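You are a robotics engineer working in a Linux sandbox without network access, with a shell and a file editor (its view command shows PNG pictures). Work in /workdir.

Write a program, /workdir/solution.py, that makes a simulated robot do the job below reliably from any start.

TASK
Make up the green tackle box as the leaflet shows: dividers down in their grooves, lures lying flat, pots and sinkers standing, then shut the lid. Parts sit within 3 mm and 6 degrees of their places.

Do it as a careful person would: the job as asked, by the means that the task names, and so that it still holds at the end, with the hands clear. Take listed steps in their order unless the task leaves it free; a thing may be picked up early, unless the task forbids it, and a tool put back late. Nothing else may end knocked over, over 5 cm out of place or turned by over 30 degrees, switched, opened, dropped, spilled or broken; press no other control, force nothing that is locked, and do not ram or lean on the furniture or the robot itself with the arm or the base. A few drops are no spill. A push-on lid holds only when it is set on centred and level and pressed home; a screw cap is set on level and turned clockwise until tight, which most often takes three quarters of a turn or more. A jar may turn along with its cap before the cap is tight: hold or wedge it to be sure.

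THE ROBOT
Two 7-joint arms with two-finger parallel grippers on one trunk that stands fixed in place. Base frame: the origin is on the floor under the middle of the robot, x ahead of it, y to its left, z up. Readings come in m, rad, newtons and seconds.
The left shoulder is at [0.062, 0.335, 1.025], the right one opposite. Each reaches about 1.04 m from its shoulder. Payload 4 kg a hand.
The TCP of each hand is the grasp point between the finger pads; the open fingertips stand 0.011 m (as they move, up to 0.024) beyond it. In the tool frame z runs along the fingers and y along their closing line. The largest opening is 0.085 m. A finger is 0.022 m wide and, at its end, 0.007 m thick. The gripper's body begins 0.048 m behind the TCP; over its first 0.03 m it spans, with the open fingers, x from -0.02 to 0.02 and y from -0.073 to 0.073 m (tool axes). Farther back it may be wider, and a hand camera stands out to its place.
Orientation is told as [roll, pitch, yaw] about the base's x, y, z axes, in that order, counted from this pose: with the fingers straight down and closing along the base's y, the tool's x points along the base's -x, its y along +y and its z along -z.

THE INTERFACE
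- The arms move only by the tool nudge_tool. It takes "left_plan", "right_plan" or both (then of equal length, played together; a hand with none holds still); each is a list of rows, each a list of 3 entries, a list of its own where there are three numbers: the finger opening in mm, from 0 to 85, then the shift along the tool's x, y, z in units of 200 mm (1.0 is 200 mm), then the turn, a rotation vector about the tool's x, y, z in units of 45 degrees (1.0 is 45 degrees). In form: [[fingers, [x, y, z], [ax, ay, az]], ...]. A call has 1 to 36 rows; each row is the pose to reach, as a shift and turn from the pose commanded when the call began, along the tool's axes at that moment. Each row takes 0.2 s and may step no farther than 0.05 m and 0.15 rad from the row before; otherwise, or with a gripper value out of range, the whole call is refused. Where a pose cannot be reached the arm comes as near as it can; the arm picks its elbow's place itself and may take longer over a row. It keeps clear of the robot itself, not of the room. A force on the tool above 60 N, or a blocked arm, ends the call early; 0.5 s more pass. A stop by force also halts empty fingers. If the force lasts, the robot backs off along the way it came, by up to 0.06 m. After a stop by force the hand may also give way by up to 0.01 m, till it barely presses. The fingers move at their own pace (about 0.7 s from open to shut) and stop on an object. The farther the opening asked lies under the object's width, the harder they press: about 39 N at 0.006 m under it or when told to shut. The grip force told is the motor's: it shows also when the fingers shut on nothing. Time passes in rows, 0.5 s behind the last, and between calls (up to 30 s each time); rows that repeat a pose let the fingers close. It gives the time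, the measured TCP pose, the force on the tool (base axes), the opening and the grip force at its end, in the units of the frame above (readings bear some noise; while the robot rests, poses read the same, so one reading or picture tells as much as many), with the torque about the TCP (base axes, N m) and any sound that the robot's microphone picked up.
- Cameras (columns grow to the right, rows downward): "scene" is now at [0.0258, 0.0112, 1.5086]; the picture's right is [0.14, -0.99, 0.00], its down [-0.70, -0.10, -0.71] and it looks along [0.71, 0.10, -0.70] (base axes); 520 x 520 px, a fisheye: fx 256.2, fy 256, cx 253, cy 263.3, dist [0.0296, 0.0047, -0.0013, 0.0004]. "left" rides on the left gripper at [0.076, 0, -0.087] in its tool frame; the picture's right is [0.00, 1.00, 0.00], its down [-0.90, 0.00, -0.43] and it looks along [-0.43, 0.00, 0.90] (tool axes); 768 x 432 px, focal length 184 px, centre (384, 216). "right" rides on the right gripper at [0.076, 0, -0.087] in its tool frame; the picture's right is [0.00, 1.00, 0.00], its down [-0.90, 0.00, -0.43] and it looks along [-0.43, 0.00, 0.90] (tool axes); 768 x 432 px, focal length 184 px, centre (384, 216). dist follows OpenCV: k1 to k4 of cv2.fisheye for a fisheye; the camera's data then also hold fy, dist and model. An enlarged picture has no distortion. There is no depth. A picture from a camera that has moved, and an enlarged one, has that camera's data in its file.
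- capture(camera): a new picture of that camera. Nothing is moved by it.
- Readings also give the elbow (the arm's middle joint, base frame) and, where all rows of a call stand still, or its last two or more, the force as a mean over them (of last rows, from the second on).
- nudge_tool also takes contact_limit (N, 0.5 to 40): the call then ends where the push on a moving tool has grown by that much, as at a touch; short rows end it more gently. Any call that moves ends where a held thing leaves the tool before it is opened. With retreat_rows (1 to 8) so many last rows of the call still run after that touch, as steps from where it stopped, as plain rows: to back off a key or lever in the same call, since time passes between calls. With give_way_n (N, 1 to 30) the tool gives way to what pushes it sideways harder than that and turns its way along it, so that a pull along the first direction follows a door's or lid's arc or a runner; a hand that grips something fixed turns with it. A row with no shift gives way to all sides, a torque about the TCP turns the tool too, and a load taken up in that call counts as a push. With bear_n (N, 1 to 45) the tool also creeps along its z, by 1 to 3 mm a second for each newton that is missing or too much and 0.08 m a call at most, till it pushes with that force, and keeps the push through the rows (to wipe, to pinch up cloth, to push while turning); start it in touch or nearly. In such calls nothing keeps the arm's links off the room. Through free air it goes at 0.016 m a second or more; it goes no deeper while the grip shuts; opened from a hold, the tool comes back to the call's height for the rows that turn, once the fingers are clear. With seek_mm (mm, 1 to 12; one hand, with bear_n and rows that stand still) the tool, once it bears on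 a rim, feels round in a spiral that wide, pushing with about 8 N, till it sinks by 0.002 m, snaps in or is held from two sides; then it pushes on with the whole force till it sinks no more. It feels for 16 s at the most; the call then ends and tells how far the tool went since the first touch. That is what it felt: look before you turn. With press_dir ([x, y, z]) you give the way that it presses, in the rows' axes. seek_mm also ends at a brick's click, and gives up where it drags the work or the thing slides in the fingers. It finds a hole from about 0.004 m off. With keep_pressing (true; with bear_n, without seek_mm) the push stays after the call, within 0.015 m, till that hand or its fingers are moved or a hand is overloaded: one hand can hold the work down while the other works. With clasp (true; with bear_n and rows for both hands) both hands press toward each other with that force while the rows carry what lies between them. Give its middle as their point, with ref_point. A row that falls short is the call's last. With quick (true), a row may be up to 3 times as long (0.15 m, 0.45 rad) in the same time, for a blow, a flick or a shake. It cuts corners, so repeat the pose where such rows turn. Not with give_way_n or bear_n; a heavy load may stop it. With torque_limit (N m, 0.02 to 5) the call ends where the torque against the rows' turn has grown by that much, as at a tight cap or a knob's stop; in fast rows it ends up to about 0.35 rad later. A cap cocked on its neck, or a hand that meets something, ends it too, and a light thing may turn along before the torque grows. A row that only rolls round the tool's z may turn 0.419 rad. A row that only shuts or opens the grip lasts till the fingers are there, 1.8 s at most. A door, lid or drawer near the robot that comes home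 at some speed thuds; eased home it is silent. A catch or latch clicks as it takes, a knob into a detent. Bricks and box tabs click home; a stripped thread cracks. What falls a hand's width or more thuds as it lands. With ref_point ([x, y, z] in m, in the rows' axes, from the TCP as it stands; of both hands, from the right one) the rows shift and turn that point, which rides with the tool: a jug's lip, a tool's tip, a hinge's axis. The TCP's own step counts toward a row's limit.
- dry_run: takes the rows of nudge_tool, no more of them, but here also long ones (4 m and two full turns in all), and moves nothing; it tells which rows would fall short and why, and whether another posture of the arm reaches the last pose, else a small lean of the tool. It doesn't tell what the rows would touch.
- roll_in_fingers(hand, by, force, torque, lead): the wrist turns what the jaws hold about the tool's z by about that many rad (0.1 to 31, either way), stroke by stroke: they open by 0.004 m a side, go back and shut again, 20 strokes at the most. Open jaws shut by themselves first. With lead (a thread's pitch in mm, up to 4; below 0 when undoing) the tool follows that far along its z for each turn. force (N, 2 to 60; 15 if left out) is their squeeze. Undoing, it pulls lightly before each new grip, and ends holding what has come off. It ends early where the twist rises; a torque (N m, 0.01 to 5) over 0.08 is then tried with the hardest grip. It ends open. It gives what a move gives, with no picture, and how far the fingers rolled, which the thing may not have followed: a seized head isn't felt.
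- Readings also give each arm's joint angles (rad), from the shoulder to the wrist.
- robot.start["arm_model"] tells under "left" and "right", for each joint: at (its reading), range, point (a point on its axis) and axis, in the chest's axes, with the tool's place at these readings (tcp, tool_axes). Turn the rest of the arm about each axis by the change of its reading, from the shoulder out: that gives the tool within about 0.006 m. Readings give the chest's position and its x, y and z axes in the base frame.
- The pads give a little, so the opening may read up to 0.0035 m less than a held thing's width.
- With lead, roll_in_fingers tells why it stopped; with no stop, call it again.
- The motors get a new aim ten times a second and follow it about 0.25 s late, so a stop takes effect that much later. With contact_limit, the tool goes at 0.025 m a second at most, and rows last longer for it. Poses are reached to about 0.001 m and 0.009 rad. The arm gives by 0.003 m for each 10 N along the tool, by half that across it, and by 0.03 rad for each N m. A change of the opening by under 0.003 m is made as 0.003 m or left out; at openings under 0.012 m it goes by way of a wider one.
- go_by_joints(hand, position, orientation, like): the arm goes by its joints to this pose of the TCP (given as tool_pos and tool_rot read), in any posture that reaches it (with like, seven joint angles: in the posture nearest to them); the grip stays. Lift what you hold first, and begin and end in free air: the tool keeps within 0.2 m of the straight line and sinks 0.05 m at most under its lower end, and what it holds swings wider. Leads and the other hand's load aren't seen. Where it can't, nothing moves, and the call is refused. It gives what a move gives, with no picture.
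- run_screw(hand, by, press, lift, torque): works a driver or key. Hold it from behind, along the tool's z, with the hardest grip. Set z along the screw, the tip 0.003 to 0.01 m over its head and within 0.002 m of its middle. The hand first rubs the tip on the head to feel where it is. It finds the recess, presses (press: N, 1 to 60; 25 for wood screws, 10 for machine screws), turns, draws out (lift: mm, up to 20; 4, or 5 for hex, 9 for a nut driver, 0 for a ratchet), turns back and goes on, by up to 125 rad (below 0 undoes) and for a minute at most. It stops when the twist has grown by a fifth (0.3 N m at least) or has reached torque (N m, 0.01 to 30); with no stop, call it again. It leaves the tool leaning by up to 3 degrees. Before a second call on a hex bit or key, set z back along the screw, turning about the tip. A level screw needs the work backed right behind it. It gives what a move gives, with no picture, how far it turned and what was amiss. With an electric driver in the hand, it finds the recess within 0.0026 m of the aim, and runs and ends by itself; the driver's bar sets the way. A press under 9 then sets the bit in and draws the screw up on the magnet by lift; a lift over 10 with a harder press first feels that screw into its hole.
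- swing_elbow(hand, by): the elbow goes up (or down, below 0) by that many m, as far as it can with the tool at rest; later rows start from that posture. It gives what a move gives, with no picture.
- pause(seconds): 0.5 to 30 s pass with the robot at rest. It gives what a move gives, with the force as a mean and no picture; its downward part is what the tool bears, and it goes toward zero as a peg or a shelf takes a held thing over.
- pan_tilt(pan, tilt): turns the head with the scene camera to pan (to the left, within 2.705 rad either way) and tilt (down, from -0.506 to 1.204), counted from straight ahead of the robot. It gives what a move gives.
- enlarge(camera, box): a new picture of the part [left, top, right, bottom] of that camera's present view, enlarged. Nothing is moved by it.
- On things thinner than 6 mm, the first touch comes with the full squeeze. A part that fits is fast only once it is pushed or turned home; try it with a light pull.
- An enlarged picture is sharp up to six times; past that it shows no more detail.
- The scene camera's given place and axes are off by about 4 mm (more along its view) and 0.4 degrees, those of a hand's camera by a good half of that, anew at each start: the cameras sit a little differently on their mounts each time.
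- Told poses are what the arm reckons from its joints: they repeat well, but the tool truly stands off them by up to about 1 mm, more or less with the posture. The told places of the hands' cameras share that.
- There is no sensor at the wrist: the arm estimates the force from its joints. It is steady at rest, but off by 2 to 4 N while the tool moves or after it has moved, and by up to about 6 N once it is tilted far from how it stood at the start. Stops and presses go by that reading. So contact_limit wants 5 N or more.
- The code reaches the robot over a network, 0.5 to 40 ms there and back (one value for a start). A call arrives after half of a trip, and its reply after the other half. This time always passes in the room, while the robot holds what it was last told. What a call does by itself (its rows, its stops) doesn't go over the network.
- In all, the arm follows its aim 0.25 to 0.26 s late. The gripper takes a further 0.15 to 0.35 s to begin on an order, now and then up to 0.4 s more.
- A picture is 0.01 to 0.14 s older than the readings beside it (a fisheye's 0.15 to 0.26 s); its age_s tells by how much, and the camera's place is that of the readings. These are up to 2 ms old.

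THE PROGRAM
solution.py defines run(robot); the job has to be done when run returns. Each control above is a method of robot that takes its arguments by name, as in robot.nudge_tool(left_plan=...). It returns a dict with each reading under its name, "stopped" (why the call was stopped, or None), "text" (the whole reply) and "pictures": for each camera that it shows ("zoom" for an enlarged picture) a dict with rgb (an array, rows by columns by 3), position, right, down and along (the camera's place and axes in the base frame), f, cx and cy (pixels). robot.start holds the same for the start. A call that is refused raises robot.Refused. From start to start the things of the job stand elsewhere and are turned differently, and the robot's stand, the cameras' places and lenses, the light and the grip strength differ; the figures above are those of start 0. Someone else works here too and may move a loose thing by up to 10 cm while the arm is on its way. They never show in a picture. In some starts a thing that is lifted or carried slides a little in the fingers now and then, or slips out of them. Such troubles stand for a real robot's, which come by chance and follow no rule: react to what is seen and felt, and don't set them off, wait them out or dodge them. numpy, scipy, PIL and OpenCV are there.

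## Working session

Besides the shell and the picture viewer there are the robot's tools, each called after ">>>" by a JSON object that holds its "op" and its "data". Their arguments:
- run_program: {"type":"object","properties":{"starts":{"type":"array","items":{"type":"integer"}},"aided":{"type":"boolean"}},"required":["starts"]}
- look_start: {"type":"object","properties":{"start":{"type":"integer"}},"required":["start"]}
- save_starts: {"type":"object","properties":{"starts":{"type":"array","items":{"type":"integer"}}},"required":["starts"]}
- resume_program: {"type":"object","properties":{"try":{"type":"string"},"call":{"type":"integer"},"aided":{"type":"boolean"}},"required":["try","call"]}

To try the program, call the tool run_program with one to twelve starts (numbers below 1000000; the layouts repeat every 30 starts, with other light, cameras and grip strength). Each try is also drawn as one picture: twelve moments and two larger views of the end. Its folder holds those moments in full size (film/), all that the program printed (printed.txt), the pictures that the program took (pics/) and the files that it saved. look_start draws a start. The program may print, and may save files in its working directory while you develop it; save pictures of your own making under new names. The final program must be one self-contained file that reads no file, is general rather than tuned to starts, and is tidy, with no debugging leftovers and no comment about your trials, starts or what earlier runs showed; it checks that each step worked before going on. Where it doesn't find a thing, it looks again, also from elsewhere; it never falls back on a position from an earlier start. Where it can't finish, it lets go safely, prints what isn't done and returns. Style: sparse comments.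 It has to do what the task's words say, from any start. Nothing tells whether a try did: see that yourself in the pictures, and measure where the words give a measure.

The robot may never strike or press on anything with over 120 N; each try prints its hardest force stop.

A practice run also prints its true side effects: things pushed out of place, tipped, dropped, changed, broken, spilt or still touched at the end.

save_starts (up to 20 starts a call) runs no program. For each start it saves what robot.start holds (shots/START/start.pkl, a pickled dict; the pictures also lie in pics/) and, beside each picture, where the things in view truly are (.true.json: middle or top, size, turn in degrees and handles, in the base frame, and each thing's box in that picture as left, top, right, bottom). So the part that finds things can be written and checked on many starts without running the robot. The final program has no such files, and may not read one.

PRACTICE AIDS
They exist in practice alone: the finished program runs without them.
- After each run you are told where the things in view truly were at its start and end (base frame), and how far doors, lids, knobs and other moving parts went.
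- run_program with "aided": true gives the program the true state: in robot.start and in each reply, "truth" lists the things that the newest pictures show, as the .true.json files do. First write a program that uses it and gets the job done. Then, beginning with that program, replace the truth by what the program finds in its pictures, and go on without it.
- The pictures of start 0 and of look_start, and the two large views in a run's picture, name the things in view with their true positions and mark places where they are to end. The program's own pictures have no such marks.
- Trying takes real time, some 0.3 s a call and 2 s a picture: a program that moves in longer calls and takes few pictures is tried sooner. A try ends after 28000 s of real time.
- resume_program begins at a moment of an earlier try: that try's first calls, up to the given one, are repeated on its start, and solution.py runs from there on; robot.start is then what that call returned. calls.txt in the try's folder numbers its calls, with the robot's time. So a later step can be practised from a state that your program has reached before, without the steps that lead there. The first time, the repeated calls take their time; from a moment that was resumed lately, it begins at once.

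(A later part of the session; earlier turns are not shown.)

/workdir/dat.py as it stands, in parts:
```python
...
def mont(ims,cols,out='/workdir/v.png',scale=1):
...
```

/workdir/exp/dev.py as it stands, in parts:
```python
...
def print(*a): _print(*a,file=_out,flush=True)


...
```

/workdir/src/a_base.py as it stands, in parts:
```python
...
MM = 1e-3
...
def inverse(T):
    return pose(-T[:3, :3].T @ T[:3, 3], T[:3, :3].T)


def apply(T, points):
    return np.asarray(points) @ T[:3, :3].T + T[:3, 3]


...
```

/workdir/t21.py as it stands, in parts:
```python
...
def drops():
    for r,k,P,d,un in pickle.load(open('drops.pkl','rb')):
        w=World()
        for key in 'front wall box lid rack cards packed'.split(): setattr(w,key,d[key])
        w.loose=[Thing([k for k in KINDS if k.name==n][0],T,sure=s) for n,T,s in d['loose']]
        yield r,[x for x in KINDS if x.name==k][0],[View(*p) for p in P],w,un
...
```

```bash
cd /workdir; sed -n 300,600p src/f_job.py; cat exp/dev.py exp/drops.py; cat t21.py t18.py t0.py t6.py
```

```text
        if self.held:
            self.put(move.put)

    def set_down(self):
        """Puts the held thing on the table, where it can be taken anew."""
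        here, fixed = Thing(self.held.kind, self.tool() @ self.held.T), self.world.obstacles()
        for targets in self.planner.rests(here):
            stance = self.planner.puts(here.kind, self.hold, targets, fixed).get(self.hand)
            if stance:
                return self.put(stance)
        raise Stuck(f"no room to put the {here.kind.name} down")

    def flatten(self, lure):
        """Rolls a lure onto its flat under the shut fingertips, if need be; tells whether it was."""
        rig, height = self.rig, lure.kind.height
        stance = self.planner.touch(lure.T, fingertips((10, 0, height / MM), (180, 150, 210)), 0, lure)
        if stance is None:
            lure.rolled = False
            return False
        hand = stance.hand

        def tips(above):
            return shifted(lure.T @ stance.hold.tool, above * Z)

        self.enter(stance)
        rig.grip(hand, 0)
        self.see(lure, 14 * MM, 15 * DEG)
        for stroke in range(7):
            rig.approach(hand, tips(14 * MM))
            roll = self.see_roll(lure, 5 * MM, 4 * DEG)
            if not lure.rolled or stroke == 6:
                break
            rig.settle(hand, tips(8 * MM), 0.6 * MM)
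            rig.slide(hand, tips(-5 * MM), 0.003, touch=5)
            rig.nudge(hand, -0.8 * MM * Z)
            gone = 0
            for _ in range(3):
                way = np.clip(gone + (roll + DEG) * height, -9 * MM, 9 * MM) - gone
                rig.nudge(hand, way * lure.T[:3, 1], 2 * MM)
                lure.T, gone = shifted(lure.T, way / 2 * lure.T[:3, 1]), gone + way
                roll = self.see_roll(lure, 5 * MM, 4 * DEG)
                if abs(roll + DEG) < 1.2 * DEG or abs(gone) > 8.9 * MM:
                    break
            rig.nudge(hand, 4 * MM * Z, MM)
        lure.rolled = False
        self.leave()
        return stroke > 0

    def draw_box(self, by):
        stance = self.planner.touch(self.world.box, wall_holds(), 8)
        if stance is None:
            raise Stuck("the box is out of reach")
        self.enter(stance)
        self.rig.grip(self.hand, stance.opening)
        self.see_box(14 * MM)
        self.rig.approach(self.hand, shifted(self.world.box @ stance.hold.tool, 0.35 * stance.lift))
        self.see_box(2 * MM)
        self.pinch(self.world.box, stance)
        try:
            self.rig.approach(self.hand, shifted(self.tool(), by), 4 * MM)
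        finally:
            self.rig.grip(self.hand, stance.opening)
        self.world.move_box(shifted(self.world.box, by))
        self.drawn = self.drawn + by
        self.leave()
        self.see_box(14 * MM)

    def lower_lid(self, hand, q, style):
        rig, world = self.rig, self.world
        self.travel(hand, q)
        rig.grip(hand, LID_OPENING)
        self.see_box(14 * MM)
        self.see_lid([world.lid])
        path = lid_path(world.box, world.lid, *style)
        self.exit = self.tool()[:3, 3], Z
        rig.approach(hand, shifted(path[0], 0.03 * Z))
        rig.approach(hand, path[0], 0.008)
        rig.follow(hand, path[1:])
        rig.nudge(hand, -0.012 * world.box[:3, 1], 2 * MM)
        self.exit = self.tool()[:3, 3] + 0.08 * Z, Z
        self.leave()
        self.see_lid([3 * DEG, world.lid])

    def latch(self):
        """Presses the lid's edge down until it stays there; tells whether it does."""
        stance = self.planner.touch(self.world.box, fingertips((0, -55, 54), range(0, 360, 90)), 0)
        if stance is None:
            raise Stuck("the lid's catch is out of reach")
        self.enter(stance)
        self.rig.grip(self.hand, 0)

        def press(force):
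            T = self.world.box @ stance.hold.tool
            self.rig.approach(self.hand, shifted(T, -6 * MM * Z))
            if not self.rig.slide(self.hand, shifted(T, -0.04 * Z), 4 * MM, touch=force):
                raise Trouble("the lid isn't where it was")
            return 54 + (self.tool() - T)[2, 3] / MM

        for force in (14, 22, 31, 40):
            press(force)
            if "click" in self.rig.now["text"] or press(5) < 38.5:
                break
        shut = press(5) < 39
        self.leave()
        return shut


# ---------------------------------------------------------------- the job

class Job(Handler):
    """Chooses each next step from what is known of the table."""

    def __init__(self, robot):
        super().__init__(robot)
        self.order = list(range(len(LEAFLET)))
        self.places, self.checked, self.shut = [], False, False

    def run(self):
        for self.hand in HANDS:
            self.park()
            self.rig.calibrate(self.hand)
        upset = True
        while not self.shut:
            try:
                if upset:
                    self.regroup()
                upset = False
                self.step()
            except Trouble as trouble:
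                print(f"Looking again: {trouble}")
                self.count("get on", None, 40)
                upset = True

    def regroup(self):
        if self.held:
            self.rig.grip(self.hand, self.rig.asked[self.hand])
            if not self.holding():
                self.held = None
                self.suspect(self.tool()[:3, 3])
        self.checked = False
        self.leave()
        self.survey()

    def step(self):
        world = self.world
        rolled = [thing for thing in world.loose if thing.rolled]
        if self.held:
            self.set_down()
        elif world.lid < 20 * DEG:
            self.finish()
        elif self.box_in_doubt:
            self.inspect()
        elif rolled:
            self.count("flatten", rolled[0].kind, 10)
            self.flatten(rolled[0])
            self.book(rolled[0])
        elif world.strays():
            self.clear(max(world.strays(), key=lambda thing: thing.place[2]))
        elif world.missing():
            self.hunt()
        elif world.due():
            self.pack()
        elif np.linalg.norm(self.drawn) > 0.046:
            self.draw_box(-self.drawn)
        elif not self.checked:
            self.check()
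        else:
            self.count("shut the lid", None, 5)
            way = self.planner.lid_way()
            self.lower_lid(*way) if way else self.make_room(self.planner.lid_way, -X)

    def open_slots(self):
        """The slots that may be filled now: the dividers' come first."""
        due = [slot for slot in self.order if slot not in self.world.packed]
        return [slot for slot in due if LEAFLET[slot][0] is DIVIDER] or due

    def fill(self, move, slot):
        self.count("pack", slot, 10)
        self.checked = False
        self.carry(move)

    def pack(self):
        world, planner = self.world, self.planner
        for slot in self.open_slots():
            things = [thing for thing in world.loose if thing.kind is LEAFLET[slot][0]]
            if planner.reaches(slot):
                move = cheapest(planner.pack(thing, slot) for thing in things)
                if move:
                    return self.fill(move, slot)
                move = next(filter(None, map(planner.relay, things)), None) if self.tries["relay", slot] < 6 else None
                if move:
                    self.count("relay", slot, 6)
                    return self.carry(move)
            self.order.append(self.order.pop(self.order.index(slot)))
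        if planner.reaches(slot):
            thing = things[0]
            self.make_room(lambda: planner.pack(thing, slot) or planner.relay(thing), unit(world.box[:3, 3] - thing.place))
        else:
            self.make_room(lambda: planner.reaches(slot), -X)

    def make_room(self, helps, toward):
        """Draws the box to a place where the next step can be done."""
        self.count("make room", None, 5)
        world, box = self.world, self.world.box
        for T in list(self.planner.box_places(toward)):
            world.move_box(T)
            better = helps()
            world.move_box(box)
            if better:
                return self.draw_box((T - box)[:3, 3])
        raise Stuck("the next step is out of reach")

    def clear(self, stray):
        """Moves a stray to its seat or out of the box; what keeps the fingers from it comes out first."""
        world, planner = self.world, self.planner
        slots = [slot for slot in self.open_slots() if LEAFLET[slot][0] is stray.kind]
        slot = min(slots, key=lambda slot: apart(world.seat(slot), stray.T)[0], default=None)
        move = slot is not None and planner.pack(stray, slot)
        if move:
            return self.fill(move, slot)
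        self.count("clear the box", None, 25)
        self.checked, self.box_in_doubt = False, True
        move = next(filter(None, map(planner.relay, [stray] + [thing for thing in world.strays() if thing is not stray])), None)
        if move is None:
            raise Stuck(f"the {stray.kind.name} can't be got out of the box")
        self.carry(move)

    def hunt(self):
        """Looks for what is missing: where it was lost, in and behind the box, in the rack, then all over."""
        world = self.world
        if self.hints:
            self.places = [self.hints.pop()] + [place for place in self.places]
        if not self.places:
            self.count("find everything", None, 3)
            self.box_in_doubt = True
            self.places = [*apply(world.box, corners((-70, 70), 170, 10)), *([] if world.rack is None else [world.rack[:3, 3]]),
                           *grid(np.arange(world.front + 0.09, 0.8, 0.19), np.arange(world.wall - 0.1, -0.65, -0.2), [TABLE + 0.01])]
        else:
            self.search(self.places.pop(0))
        if not world.missing():
            self.hints, self.places = [], []

    def check(self):
        """The last look into the box, with a close one at each lure."""
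        self.count("check", None, 12)
        self.inspect()
        self.checked = not self.world.due()
        for slot in [slot for slot in self.world.packed if LEAFLET[slot][0].form == "lure"] * self.checked:
            lure = self.world.unpack(slot)
            if self.flatten(lure) and self.tries["check", None] < 5:
                self.checked = False
            self.see_box(3 * MM)
            self.book(lure)

    def finish(self):
        if self.world.due():
            raise Stuck("the lid has fallen shut")
        self.count("latch the lid", None, 3)
        self.shut = self.latch()

    def withdraw(self):
        """Lets go of whatever is held, low over the table, and takes the hands away."""
        for action in (self.leave, lambda: self.held and self.set_down(), self.leave, self.park):
            try:
                action()
            except (Trouble, Stuck) as trouble:
                print(f"While withdrawing: {trouble}")


def run(robot):
    job = Job(robot)
    try:
        job.run()
    except (Stuck, Trouble) as reason:
        left = [LEAFLET[slot][0].name for slot in job.world.due()] + ["shutting the lid"]
        print(f"Stopped: {reason}. Not done: {', '.join(left)}.")
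    job.withdraw()
    if job.shut:
        print("The tackle box is made up and shut.")


import pickle, inspect, traceback, time
LOG = []
class Spy:
    """dev only: keeps pictures with readings and truth"""
    def __init__(s, robot):
        s.r = robot; s.start = robot.start; s.Refused = robot.Refused; s.last = robot.start; s.tag = ''; s.truth = robot.start.get('truth'); s.n = 0
    def __getattr__(s, name):
        def call(**kw):
            r = getattr(s.r, name)(**kw); s.n += 1
            if r.get('truth'): s.truth = r['truth']
            if name in ('enlarge', 'capture'):
                p = dict(list(r['pictures'].values())[0]); p['rgb'] = cv2.imencode('.png', p['rgb'])[1] if 'look_round' in str([f.function for f in inspect.stack(0)[:4]]) else cv2.imencode('.jpg', p['rgb'],[1,95])[1]
                f = sys._getframe(1); chain = []
                while f and len(chain) < 4: chain.append(f.f_code.co_name); f = f.f_back
                LOG.append(dict(pic=p, cam=kw['camera'], tag=s.tag, by=chain[1:], n=s.n, read={k: v for k, v in s.last.items() if k not in ('pictures', 'text', 'truth', 'arm_model')}, truth=r.get('truth')))
            else:
                s.last = r
                extra = [l for l in r['text'].split('\n') if not l.startswith(('t:', 'left', 'right', 'chest', 'head', 'truth'))]
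                if extra: print('   [%d %.0fs] %s' % (s.n, r['t'], ' | '.join(extra)[:200]))
            return r
        return call
    def save(s): pickle.dump(LOG, open('log.pkl', 'wb'))
    def things(s, name): return [t for t in s.truth if name in t['name']]
import sys

_fit=fit
def fit(T, sights, moves, blockers=()):
    r=_fit(T, sights, moves, blockers)
    if LOG and LOG[-1].get('cam','scene')!='scene' and len(sights)==1:
        LOG[-1].setdefault('fits',[]).append(dict(T0=T,T=r[0],q=r[1],camera=sights[0][0].camera,blockers=[np.float32(b) for b in blockers],shape=[k.name for k in KINDS if k.shape is sights[0][1]] or sights[0][1]))
    return r

_print=print; _out=open('log.txt','w')
def print(*a): _print(*a,file=_out,flush=True)


def report(robot, job):
    robot.capture(camera='scene'); tr=robot.truth
    if not tr: return
    t=robot.things('tackle')[0]
    B=job.world.box.copy(); B[:3,3]=[*t['centre'][:2],TABLE]
    out=[]
    for u in tr:
        p=apply(inverse(B),u['centre'])/MM
        if 'tackle' in u['name']: continue
        e=min([(p[:2]-[groove(n),r*ROW] for k,r,n in LEAFLET if k.name in u['name'])][0],key=np.linalg.norm)
        out.append(f"{u['name'].split()[1][:5]} {e[0]:.0f},{e[1]:.0f},z{p[2]:.0f},t{u['tilt']}"+(f",y{(u['yaw']-t['yaw']+90)%180-90:.0f}" if 'lure' in u['name'] else ''))
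    print('END',' | '.join(out))

def brief(a,job):
    w=job.world
    if isinstance(a,Thing): return f"{a.kind.name}@{np.round(a.place,3)}"+(f" box{np.round(apply(inverse(w.box),a.place)/MM)}" if w.off_box(a.place)<0.03 else '')+('' if a.upright else f' tilt{np.arccos(np.clip(a.T[2,2],-1,1))/DEG:.0f}')
    if isinstance(a,Stance): return f"{a.hand} p{a.price:.1f} w{a.hold.width} o{a.opening} lean{np.arccos(-(a.T@a.hold.tool)[2,2].clip(-1,1))/DEG:.0f}"
    if isinstance(a,np.ndarray) and a.size<4: return str(np.round(a,3))
    if isinstance(a,(int,str)): return str(a)
    return ''
def trace(cls,name,after=None):
    f=getattr(cls,name)
    def g(self,*a,**k):
        spy=self.rig.robot
        if not after: print(f"[{spy.n} {spy.last['t']:.0f}s] {name}",*[brief(x,self) for x in a])
        if name in('take','flatten'): spy.tag=a[0].kind.name
        r=f(self,*a,**k)
        if after: after(self,r,*a)
        return r
    setattr(cls,name,g)
for n in 'survey search inspect take put set_down flatten draw_box lower_lid latch make_room clear check withdraw'.split(): trace(Job,n)
def truth_of(job,kind,place):
    c=[t for t in job.rig.robot.truth or [] if kind.name in t['name']]
    return min(c,key=lambda t:np.linalg.norm(place-t['centre']),default=None)
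def a_see(job,r,thing,*a):
    t=truth_of(job,thing.kind,thing.place)
    print(f"      see q{thing.quality:.2f}",*([np.round((thing.place-t['centre'])[:2]/MM,1),f"t{t['tilt']}"] if t else []))
trace(Job,'see',a_see)
trace(Job,'see_roll',lambda job,r,*a:print(f'      roll {r/DEG:.1f}'))
def a_held(job,r):
    h=job.held; t=truth_of(job,h.kind,apply(job.tool(),h.place))
    print('      held',h.kind.name,np.round((r.place-h.place)/MM,1),round(Rotation.from_matrix(r.T[:3,:3]@h.T[:3,:3].T).as_rotvec()[1]/DEG,1),f'q{r.quality:.2f} w{job.rig.width(job.hand):.1f}',*(['true',np.round((apply(inverse(job.tool()),t['centre'])-h.place)/MM,1),t['tilt']] if t else []))
trace(Job,'see_held',a_held)
def a_book(job,r,thing):
    w=job.world; s=min([s for s in range(15) if LEAFLET[s][0] is thing.kind],key=lambda s:apart(w.seat(s),thing.T)[0]); D=inverse(w.seat(s))@thing.T
    if w.off_box(thing.place)<0: print('      book',s,np.round(D[:3,3]/MM,1),round(np.arcsin(D[1,0])/DEG,1)*(not thing.kind.round),f'q{thing.quality:.2f}','LOOSE' if thing in w.loose else '')
trace(Job,'book',a_book)
trace(Job,'take_stock',lambda job,r,*a:print('      stock',r,'missing',[k.name for k in job.world.missing().elements()],'lid',job.world.lid and round(job.world.lid/DEG),' '.join(f'{t.kind.name[:3]}{t.quality:.2f}' for t in job.world.loose if t.kind is not DIVIDER)))
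_look_round=Job.look_round
def look_round(self,place,region):
    v=_look_round(self,place,region); w=self.world
    LOG.append(dict(round=[(x.camera,x.blockers) for x in v],place=place,truth=self.rig.robot.truth,tag='round',world=dict(front=w.front,wall=w.wall,box=w.box,lid=w.lid,rack=w.rack,cards=w.cards,packed=dict(w.packed),loose=[(t.kind.name,t.T,t.sure) for t in w.loose])))
    return v
Job.look_round=look_round
_locate=locate
def locate(kind,views,place,world):
    t=time.time(); r=_locate(kind,views,place,world)
    print('      locate',kind.name,r and (np.round(apply(inverse(world.box),r.place)/MM),round(np.arccos(np.clip(r.T[2,2],-1,1))/DEG),round(r.quality,2)),f'{time.time()-t:.1f}s'); return r
JOBS=[]
_init=Job.__init__
def init(self,robot): _init(self,robot); JOBS.append(self)
Job.__init__=init
_run=run
def run(robot):
    robot=Spy(robot)
    try:
        main(robot); report(robot,JOBS[-1])
    except Exception:
        print(traceback.format_exc())
    robot.save()
main=_run

def main(robot):
    job=Job(robot); rig=job.rig; w=job.world; P=job.planner
    for job.hand in HANDS: job.park(); rig.calibrate(job.hand)
    job.survey(); rnd=np.random.default_rng(int(abs(w.box[0,3])*1e6))
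    for h in HANDS:
        s=job.scan(h); b,l=s.box(None); r=s.rack()
        print('handscan',h,None if b is None else np.round(apart(b,w.box),3),None if r is None else np.round(apart(r,w.rack)[0],3),rig.joints(h).round(1))
    order=list(rnd.permutation(6))+list(6+rnd.permutation(9))
    for n,slot in enumerate(order):
        kind=LEAFLET[slot][0]
        try:
            m=cheapest(P.pack(t,slot) for t in w.loose if t.kind is kind)
            if not m: continue
            if n<4 or n in (6,7): job.carry(m); continue
            job.take(m.thing,m.pick)
            if not job.held: continue
            job.enter(m.put); T=job.tool(); c=apply(T,job.held.place)
            goal=apply(w.box,np.array([rnd.uniform(-115,115),rnd.uniform(-62,45),0])*MM); by=(goal-c)*[1,1,0]
            if n==5: by*=0.1
            by*=min(1,0.1/np.linalg.norm(by))
            rig.nudge(job.hand,by); job.held=None; rig.grip(job.hand,rig.width(job.hand)+14); job.exit=None
            print('DROP',kind.name)
            v=job.look_round(apply(w.box,0.02*Z),apply(w.box,corners((-150,150),(-90,90),(0,RIM)))); job.see_box(14*MM,v); LOG[-1]['world']['box']=w.box; LOG[-1]['drop']=kind.name
        except Trouble as e:
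            print('TROUBLE',e)
            try:
                if job.held and not job.holding(): job.held=None
                job.leave()
                if job.held: job.set_down()
            except Trouble as e: job.held=None
    job.park()
from t0 import *
def drops():
    for r,k,P,d,un in pickle.load(open('drops.pkl','rb')):
        w=World()
        for key in 'front wall box lid rack cards packed'.split(): setattr(w,key,d[key])
        w.loose=[Thing([k for k in KINDS if k.name==n][0],T,sure=s) for n,T,s in d['loose']]
        yield r,[x for x in KINDS if x.name==k][0],[View(*p) for p in P],w,un
if __name__=='__main__':
  S={k.name:[] for k in KINDS}; seen=set()
  for r,kind,V,w,un in drops():
    for v in V:
        s=Sight(v,w); g=s.chroma*np.cos((s.hue-150)*DEG)
        if r not in seen:
            m=ndimage.binary_erosion(s.in_box&~s.covered,iterations=2); t=ndimage.binary_erosion(s.on_table&~s.covered,iterations=3)
            if v is V[1]: print(r,'box g',np.percentile(g[m],[5,15,50,95]).round(2),'hue',np.percentile(s.hue[m],[10,50,90]).round(),'chroma',np.percentile(s.chroma[m],[50,95,99]).round(2),'table chroma',np.percentile(s.chroma[t],[50,90]).round(2))
        for t in un:
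            if kind.name in t['name'] and not kind.form=='pot':
                (i,j),ok=s.cells(np.array([t['centre']])+Z*0.003)
                if ok[0]: S[kind.name].append([s.hue[i,j][0],s.chroma[i,j][0],s.light[i,j][0],g[i,j][0],s.local[i,j][0]])
    seen.add(r)
  for k,a in S.items():
    if a: print(k,len(a),'hue chroma light g local'); print(np.percentile(a,[5,25,50,75,95],axis=0).T.round(2))
from t0 import *
def rounds(pattern):
    for r in sorted(glob.glob('runs/'+pattern)):
        L=load(os.path.basename(r))
        for i,e in enumerate(L):
            if 'round' in e and e['round']:
                V=[View(p['pic'],c,b) for p,(c,b) in zip(L[i-4:i],e['round'])]
                w=World(); d=e['world']
                for k in 'front wall box lid rack cards packed'.split(): setattr(w,k,d[k])
                w.loose=[Thing([k for k in KINDS if k.name==n][0],T,sure=s) for n,T,s in d['loose']]
                tr={}
                for p in L[i-4:i]:
                    for t in p['truth'] or []: tr[(t['name'],tuple(np.round(t['centre'],2)))]=t
                yield os.path.basename(r),e,V,w,list(tr.values())
if __name__=='__main__':
    R=list(rounds(sys.argv[1])); mont([v.rgb for v in R[int(sys.argv[2])][2]],2)
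import sys,glob,os,time
for p in sorted(glob.glob('/workdir/src/[a-z]*.py')): exec(compile(open(p).read(),p,'exec'))
from dat import *
import geo
def draw(view,items,blockers=(),im=None,k=1):
    im=cv2.resize(view.rgb,None,fx=k,fy=k,interpolation=cv2.INTER_CUBIC) if im is None else im
    for T,shape in items:
        P,N,_=outline(T,shape,view,blockers)
        for u in (view.project(P)+0.5)*k-0.5: cv2.circle(im,(int(u[0]*16),int(u[1]*16)),14,(255,0,255),-1,cv2.LINE_AA,4)
    return im
def crop(view,im,P,k=1,pad=20):
    u=view.project(np.array(P).reshape(-1,3))*k; a=np.maximum(u.min(0)-pad,0).astype(int); b=(u.max(0)+pad).astype(int)
    return im[a[1]:b[1],a[0]:b[0]]
def tbox(truth):
    t=[t for t in truth if 'tackle' in t['name']][0]; return flat_pose(*t['centre'][:2],t['yaw']*DEG)
def diff(T,T0):
    D=inverse(T0)@T; return np.r_[D[:3,3]/MM,Rotation.from_matrix(D[:3,:3]).as_rotvec()/DEG].round(2)
np.set_printoptions(suppress=True,linewidth=200)
def toolpose(read,h): return pose(read[h+'_tool_pos'],Rotation.from_euler('xyz',read[h+'_tool_rot']).as_matrix()@DOWN)
def rectify(view,T,us,vs,k=10,step=2):
    # plane z=0 of T, mm grid
    U=np.arange(us[0],us[1],1/k); V=np.arange(vs[0],vs[1],1/k)
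    P=apply(T,grid(V,U,[0])[:,[1,0,2]]*MM).reshape(len(V),len(U),3)
    im=cv2.remap(view.rgb,view.project(P).astype(np.float32),None,cv2.INTER_CUBIC)
    im=(255*(im/255.)**0.6).astype(np.uint8)
    for u in range(int(np.ceil(us[0]/step))*step,us[1],step):
        for v in range(int(np.ceil(vs[0]/step))*step,vs[1],step):
            cv2.circle(im,(int((u-us[0])*k),int((v-vs[0])*k)),1 if (u%10 or v%10) else 3,(255,0,0),-1)
    for u in range(int(np.ceil(us[0]/10))*10,us[1],10): cv2.putText(im,str(u),(int((u-us[0])*k),12),0,0.45,(0,0,255),1)
    for v in range(int(np.ceil(vs[0]/10))*10,vs[1],10): cv2.putText(im,str(v),(0,int((v-vs[0])*k)),0,0.45,(0,0,255),1)
    return im
from t0 import *
# usage: t6.py COLS RUN:a-b ... : hand pictures with their fits
ims=[]
for spec in sys.argv[2:]:
  r,ab=spec.split(':'); a,b=map(int,ab.split('-'))
  for e in load(r):
    if 'pic' not in e or not a<=e['n']<=b: continue
    im=(255*(e['pic']['rgb']/255.)**0.8).astype(np.uint8)
    for f in sorted(e.get('fits',[])[-3:],key=lambda f:f['q'])[-1:]:
        sh=f['shape']; sh=[k for k in KINDS if k.name==sh[0]][0].shape if isinstance(sh[0],str) else sh
        v=View(e['pic'],f['camera'],placed(toolpose(e['read'],e['cam']),gripper(e['read'][e['cam']+'_width']*1e3))); draw(v,[(f['T'],sh)],f['blockers'],im)
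    cv2.putText(im,f"{r[9:]} {e['n']} {e['by'][0]} "+' '.join('%.2f'%f['q'] for f in e.get('fits',[])[-3:]),(5,25),0,0.8,(255,255,0),2); ims.append(im)
c=int(sys.argv[1])
mont(ims,c,scale=min(1,1.86/c))
```

```bash
cd /workdir; cat > t22.py <<'E'
from t21 import *
D=list(drops())
for i,(r,kind,V,w,un) in enumerate(D):
    print(i,r[-8:],kind.name,len(V),V[0].rgb.shape,round(V[0].f),'|',' ; '.join(f"{t['name'].split()[1][:6]} {np.round(apply(inverse(w.box),t['centre'])/MM)} t{t['tilt']}" for t in un))
print(un[0])
E
python t22.py; cat dat.py
```

```text
0 _start12 divider 4 (432, 768, 3) 250 | divide [ 88. -33.  31.] t90
1 _start12 divider 4 (432, 768, 3) 251 | divide [-98. -24.  21.] t90 ; divide [ 88. -33.  31.] t90
2 _start12 green minnow 4 (432, 768, 3) 363 | divide [-98. -24.  21.] t90 ; divide [ 88. -33.  31.] t90 ; minnow [59. 12. 32.] t46
3 _start12 sinker 4 (432, 768, 3) 250 | divide [-98. -24.  22.] t90 ; divide [ 88. -33.  32.] t90 ; minnow [60. 12. 33.] t46 ; sinker [ 39. -33.  12.] t101
4 _start12 orange crank 4 (432, 768, 3) 367 | divide [-98. -24.  21.] t90 ; divide [108. -34.  24.] t90 ; minnow [60. 12. 32.] t46 ; crank [ 81. -44.  26.] t85 ; sinker [ 35. -17.  11.] t101
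5 _start12 white popper 4 (432, 768, 3) 364 | divide [-98. -24.  21.] t90 ; divide [108. -34.  24.] t90 ; minnow [60. 12. 32.] t46 ; popper [-14.  21.  37.] t65 ; crank [ 81. -44.  26.] t85 ; sinker [ 35. -17.  11.] t101
6 _start16 divider 4 (432, 768, 3) 249 | divide [-77. -34.  31.] t90
7 _start16 divider 4 (432, 768, 3) 275 | divide [-77. -34.  31.] t90 ; divide [-34.  32.  31.] t90
8 _start16 sinker 4 (432, 768, 3) 276 | divide [-22. -27.   5.] t90 ; divide [-34.  32.  31.] t90 ; sinker [-64. -35.  11.] t101
9 _start16 blue swivel pot 4 (432, 768, 3) 248 | divide [-23. -27.   5.] t90 ; divide [-34.  32.  31.] t90 ; swivel [-12. -33.  20.] t91 ; sinker [-64. -35.  11.] t101
10 _start16 yellow shot pot 4 (432, 768, 3) 276 | divide [-20. -27.   5.] t90 ; divide [-34.  32.  31.] t90 ; shot [-79. -25.  17.] t0 ; swivel [-11. -34.  20.] t91 ; sinker [-59. -36.  11.] t101
11 _start16 sinker 4 (432, 768, 3) 274 | divide [-20. -27.   5.] t90 ; divide [-34.  32.  31.] t90 ; shot [-79. -25.  17.] t0 ; swivel [-11. -34.  20.] t91 ; sinker [-59. -36.  11.] t101 ; sinker [ 53. -46.  11.] t101
12 _start16 red bead pot 4 (432, 768, 3) 248 | divide [-20. -27.   5.] t90 ; divide [-34.  33.  31.] t90 ; shot [-79. -25.  17.] t0 ; swivel [-10. -34.  20.] t91 ; bead [27. -7. 47.] t2 ; sinker [-59. -35.  11.] t101 ; sinker [ 53. -46.  11.] t101
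13 _start16 green minnow 4 (432, 768, 3) 275 | divide [-20. -27.   5.] t90 ; divide [-64.  32.   5.] t90 ; minnow [-0. 40. 24.] t27 ; shot [-79. -25.  17.] t0 ; swivel [-11. -34.  20.] t91 ; bead [27. -7. 47.] t2 ; sinker [-59. -36.  11.] t101 ; sinker [ 52. -47.  11.] t101
14 _start20 divider 4 (432, 768, 3) 251 | divide [  1. -33.  32.] t90 ; sinker [-155.  -83.   14.] t0
15 _start20 divider 4 (432, 768, 3) 330 | divide [  1. -33.  32.] t90 ; divide [-40. -41.  32.] t90 ; sinker [-155.  -82.   14.] t0
16 _start20 green minnow 4 (432, 768, 3) 252 | divide [-26. -39.  24.] t63 ; divide [-60. -32.   6.] t90 ; minnow [ 46. -18.  36.] t21 ; sinker [-155.  -83.   14.] t0
17 _start20 yellow shot pot 4 (432, 768, 3) 330 | divide [-26. -39.  24.] t63 ; divide [-61. -32.   6.] t90 ; minnow [ 46. -18.  36.] t21 ; shot [-65. -33.  20.] t0 ; sinker [-155.  -82.   14.] t0
18 _start20 blue swivel pot 4 (432, 768, 3) 252 | divide [-27. -41.  27.] t87 ; divide [-60. -32.   6.] t90 ; minnow [ 46. -18.  36.] t21 ; shot [-68. -32.  20.] t0 ; swivel [  7. -42.  19.] t90 ; sinker [-155.  -83.   14.] t0
19 _start20 sinker 4 (432, 768, 3) 332 | divide [-46. -39.  22.] t0 ; divide [-60. -32.   6.] t90 ; minnow [ 46. -19.  36.] t21 ; shot [-68. -32.  20.] t0 ; swivel [  6. -41.  19.] t90 ; sinker [-155.  -83.   14.] t0 ; sinker [-20. -14.  12.] t101
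20 _start20 sinker 4 (432, 768, 3) 252 | divide [-46. -39.  22.] t0 ; divide [-61. -32.   6.] t90 ; minnow [ 46. -18.  36.] t21 ; shot [-68. -32.  20.] t0 ; swivel [  7. -40.  19.] t90 ; sinker [-155.  -82.   14.] t0 ; sinker [-20. -14.  12.] t101 ; sinker [-53.  18.  12.] t101
21 _start20 red bead pot 4 (432, 768, 3) 252 | divide [-46. -39.  22.] t0 ; divide [-61. -32.   6.] t90 ; minnow [ 45. -18.  36.] t21 ; shot [-65. -31.  20.] t0 ; swivel [  6. -41.  19.] t90 ; bead [-102.  -35.   19.] t93 ; sinker [-155.  -83.   14.] t0 ; sinker [-20. -14.  12.] t101 ; sinker [-53.  18.  12.] t101
22 _start20 sinker 4 (432, 768, 3) 252 | divide [-46. -39.  22.] t0 ; divide [-60. -32.   6.] t90 ; minnow [ 34. -20.  34.] t21 ; shot [-65. -31.  20.] t0 ; swivel [  6. -41.  19.] t90 ; bead [-102.  -35.   19.] t93 ; sinker [ 67. -16.  18.] t0 ; sinker [-20. -14.  12.] t101 ; sinker [-52.  18.  12.] t101
23 _start22 divider 4 (432, 768, 3) 246 | divide [  2. -33.  22.] t85
24 _start22 divider 4 (432, 768, 3) 246 | divide [81. 35. 33.] t138 ; divide [  2. -32.  22.] t85
25 _start22 yellow shot pot 4 (432, 768, 3) 251 | divide [82. 35. 33.] t138 ; divide [  3. -32.  22.] t75 ; shot [-94.  30.  18.] t90
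26 _start22 white popper 4 (432, 768, 3) 251 | divide [81. 35. 33.] t138 ; divide [  3. -32.  22.] t75 ; popper [ 71. -26.  12.] t25 ; shot [-94.  30.  18.] t90 ; sinker [-162.   90.   13.] t0
27 _start22 blue swivel pot 4 (432, 768, 3) 246 | divide [81. 35. 33.] t138 ; divide [  6. -30.  23.] t70 ; popper [ 71. -26.  12.] t25 ; shot [-94.  31.  18.] t90 ; swivel [-29. -37.  20.] t14 ; sinker [-162.   90.   13.] t0
28 _start22 red bead pot 4 (432, 768, 3) 252 | divide [82. 35. 33.] t138 ; divide [  5. -31.  23.] t68 ; popper [ 71. -26.  12.] t25 ; shot [-94.  30.  18.] t90 ; swivel [-28. -37.  20.] t14 ; sinker [-162.   90.   13.] t0
29 _start29 divider 4 (432, 768, 3) 251 | divide [ 81. -28.  31.] t90
30 _start29 divider 4 (432, 768, 3) 323 | divide [ 81. -29.  31.] t90 ; divide [-67. -30.  22.] t90
31 _start29 green minnow 4 (432, 768, 3) 251 | divide [ 98. -29.  20.] t90 ; divide [-70. -30.  21.] t90 ; minnow [-71.  34.  11.] t25 ; popper [ 71. -29.  19.] t17
32 _start29 red bead pot 4 (432, 768, 3) 321 | divide [ 98. -29.  21.] t90 ; divide [-72. -29.  21.] t90 ; minnow [-71.  34.  12.] t25 ; popper [ 71. -29.  20.] t17 ; bead [-32. -40.  18.] t180
33 _start29 sinker 4 (432, 768, 3) 251 | divide [ 98. -29.  20.] t90 ; divide [-72. -30.  20.] t90 ; minnow [-70.  34.  11.] t25 ; popper [ 71. -30.  19.] t17 ; bead [-32. -39.  17.] t180 ; sinker [-101.   35.   11.] t101
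34 _start29 sinker 4 (432, 768, 3) 322 | divide [ 98. -29.  20.] t90 ; divide [-72. -30.  20.] t90 ; minnow [-70.  33.  11.] t25 ; popper [ 71. -30.  19.] t17 ; bead [-32. -39.  17.] t180 ; sinker [-101.   35.   11.] t101 ; sinker [-5. 48. 11.] t101
35 _start29 orange crank 4 (432, 768, 3) 323 | divide [ 98. -29.  20.] t90 ; divide [-72. -30.  20.] t90 ; minnow [-69.  35.  11.] t30 ; popper [ 71. -30.  19.] t17 ; crank [-72.  16.  21.] t54 ; bead [-32. -39.  17.] t180 ; sinker [-101.   37.   11.] t101 ; sinker [-5. 48. 11.] t101
36 _start29 yellow shot pot 4 (432, 768, 3) 251 | divide [ 98. -29.  21.] t90 ; divide [-73. -30.  21.] t90 ; minnow [-69.  34.  12.] t30 ; popper [ 64. -44.  16.] t15 ; crank [-72.  16.  22.] t54 ; shot [ 41. -17.  19.] t90 ; bead [-32. -39.  18.] t180 ; sinker [-101.   37.   12.] t101 ; sinker [-5. 48. 12.] t101
37 _start29 sinker 4 (432, 768, 3) 322 | divide [ 98. -29.  20.] t90 ; divide [-73. -30.  20.] t90 ; minnow [-69.  34.  11.] t30 ; popper [ 64. -44.  15.] t15 ; crank [-72.  16.  21.] t54 ; shot [ 40. -17.  18.] t90 ; bead [-32. -39.  17.] t180 ; sinker [14. 17. 17.] t0 ; sinker [-101.   37.   11.] t101 ; sinker [-5. 48. 11.] t101
38 6_start5 divider 4 (432, 768, 3) 248 | divide [21. 21. 34.] t132
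39 6_start5 divider 4 (432, 768, 3) 249 | divide [-87.  14.  26.] t108 ; divide [21. 21. 34.] t132
40 6_start5 green minnow 4 (432, 768, 3) 346 | divide [-87.  14.  26.] t108 ; divide [21. 21. 34.] t132 ; minnow [12. 48. 32.] t102
41 6_start5 white popper 4 (432, 768, 3) 343 | divide [-87.  14.  26.] t108 ; divide [21. 21. 34.] t132 ; minnow [12. 48. 32.] t102 ; popper [-38. -47.  35.] t49
42 6_start5 sinker 4 (432, 768, 3) 343 | divide [-70.  44.  16.] t140 ; divide [21. 21. 34.] t132 ; minnow [12. 48. 32.] t102 ; popper [-38. -47.  35.] t49 ; sinker [-56.  29.  11.] t101
43 6_start5 sinker 4 (432, 768, 3) 342 | divide [-70.  44.  16.] t140 ; divide [16. 29. 29.] t120 ; minnow [-5. 40. 23.] t117 ; popper [-38. -47.  35.] t49 ; sinker [-10. -21.  12.] t93 ; sinker [-56.  29.  11.] t101
44 6_start5 orange crank 4 (432, 768, 3) 345 | divide [-70.  44.  16.] t140 ; divide [17. 29. 29.] t120 ; minnow [-5. 40. 23.] t117 ; popper [-38. -47.  35.] t49 ; crank [ 33. -38.  12.] t3 ; sinker [-17. -18.  11.] t101 ; sinker [-56.  29.  11.] t101
45 6_start5 sinker 4 (432, 768, 3) 249 | divide [-70.  44.  16.] t140 ; divide [16. 29. 29.] t120 ; minnow [-5. 40. 23.] t117 ; popper [-38. -47.  35.] t49 ; crank [ 33. -38.  12.] t3 ; sinker [-108.   28.   17.] t0 ; sinker [-18. -18.  11.] t101 ; sinker [-56.  29.  11.] t101
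46 6_start5 red bead pot 4 (432, 768, 3) 343 | divide [-70.  44.  16.] t140 ; divide [17. 29. 29.] t120 ; minnow [-5. 40. 23.] t117 ; popper [-38. -47.  35.] t49 ; crank [ 33. -38.  12.] t3 ; bead [-103.  -28.   18.] t90 ; sinker [-107.   28.   17.] t0 ; sinker [-17. -18.  11.] t101 ; sinker [-56.  29.  11.] t101
47 6_start7 divider 4 (432, 768, 3) 391 | divide [36. 34. 31.] t90
48 6_start7 divider 4 (432, 768, 3) 262 | divide [36. 35. 31.] t90 ; divide [-24.  28.  31.] t90
49 6_start7 yellow shot pot 4 (432, 768, 3) 262 | divide [36. 34. 31.] t90 ; divide [-25.  35.  34.] t136 ; shot [-108.   19.   18.] t90
50 6_start7 white popper 4 (432, 768, 3) 390 | divide [36. 34. 32.] t90 ; divide [-25.  35.  35.] t136 ; popper [ 24. -14.  44.] t74 ; shot [-108.   20.   19.] t90
51 6_start7 sinker 4 (432, 768, 3) 390 | divide [37. 34. 31.] t90 ; divide [-25.  35.  34.] t136 ; popper [ 24. -14.  43.] t74 ; shot [-107.   19.   18.] t90 ; sinker [-112.   44.   17.] t0
52 6_start7 green minnow 4 (432, 768, 3) 262 | divide [36. 34. 32.] t90 ; divide [-25.  35.  35.] t136 ; minnow [-89. -11.  42.] t24 ; popper [ 23. -14.  44.] t74 ; shot [-107.   18.   19.] t90 ; sinker [-112.   44.   18.] t0
53 6_start7 blue swivel pot 4 (432, 768, 3) 392 | divide [36. 34. 31.] t90 ; divide [-25.  35.  34.] t136 ; minnow [-89. -11.  41.] t24 ; popper [ 43. -22.  30.] t40 ; shot [-107.   19.   18.] t90 ; swivel [ 47. -41.  18.] t90 ; sinker [-112.   44.   17.] t0
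{'name': 'box divider', 'centre': [0.642, -0.104, 0.771], 'size': [0.003, 0.055, 0.03], 'yaw': 74.0, 'tilt': 90, 'foot_top_z': [0.744, 0.799]}
import pickle,cv2,numpy as np
def load(r):
    L=pickle.load(open(f'/workdir/runs/{r}/log.pkl','rb'))
    for e in L:
        if 'pic' in e: e['pic']['rgb']=cv2.imdecode(e['pic']['rgb'],1)
    return L
def mont(ims,cols,out='/workdir/v.png',scale=1):
    h=max(i.shape[0] for i in ims); w=max(i.shape[1] for i in ims); rows=-(-len(ims)//cols)
    M=np.zeros((h*rows,w*cols,3),np.uint8)
    for k,i in enumerate(ims):
        if i.ndim==2: i=np.dstack([i]*3)
        M[k//cols*h:k//cols*h+i.shape[0],k%cols*w:k%cols*w+i.shape[1]]=np.clip(i,0,255)
    if scale!=1: M=cv2.resize(M,None,fx=scale,fy=scale,interpolation=cv2.INTER_AREA)
    cv2.imwrite(out,M[...,::-1])
```

```bash
cd /workdir; cat > t22.py <<'E'
from t21 import *
D=list(drops())
mont([v.rgb for i in map(int,sys.argv[1:]) for v in D[i][2]],2)
E
python t22.py 11 42
```

```text
(no output)
```

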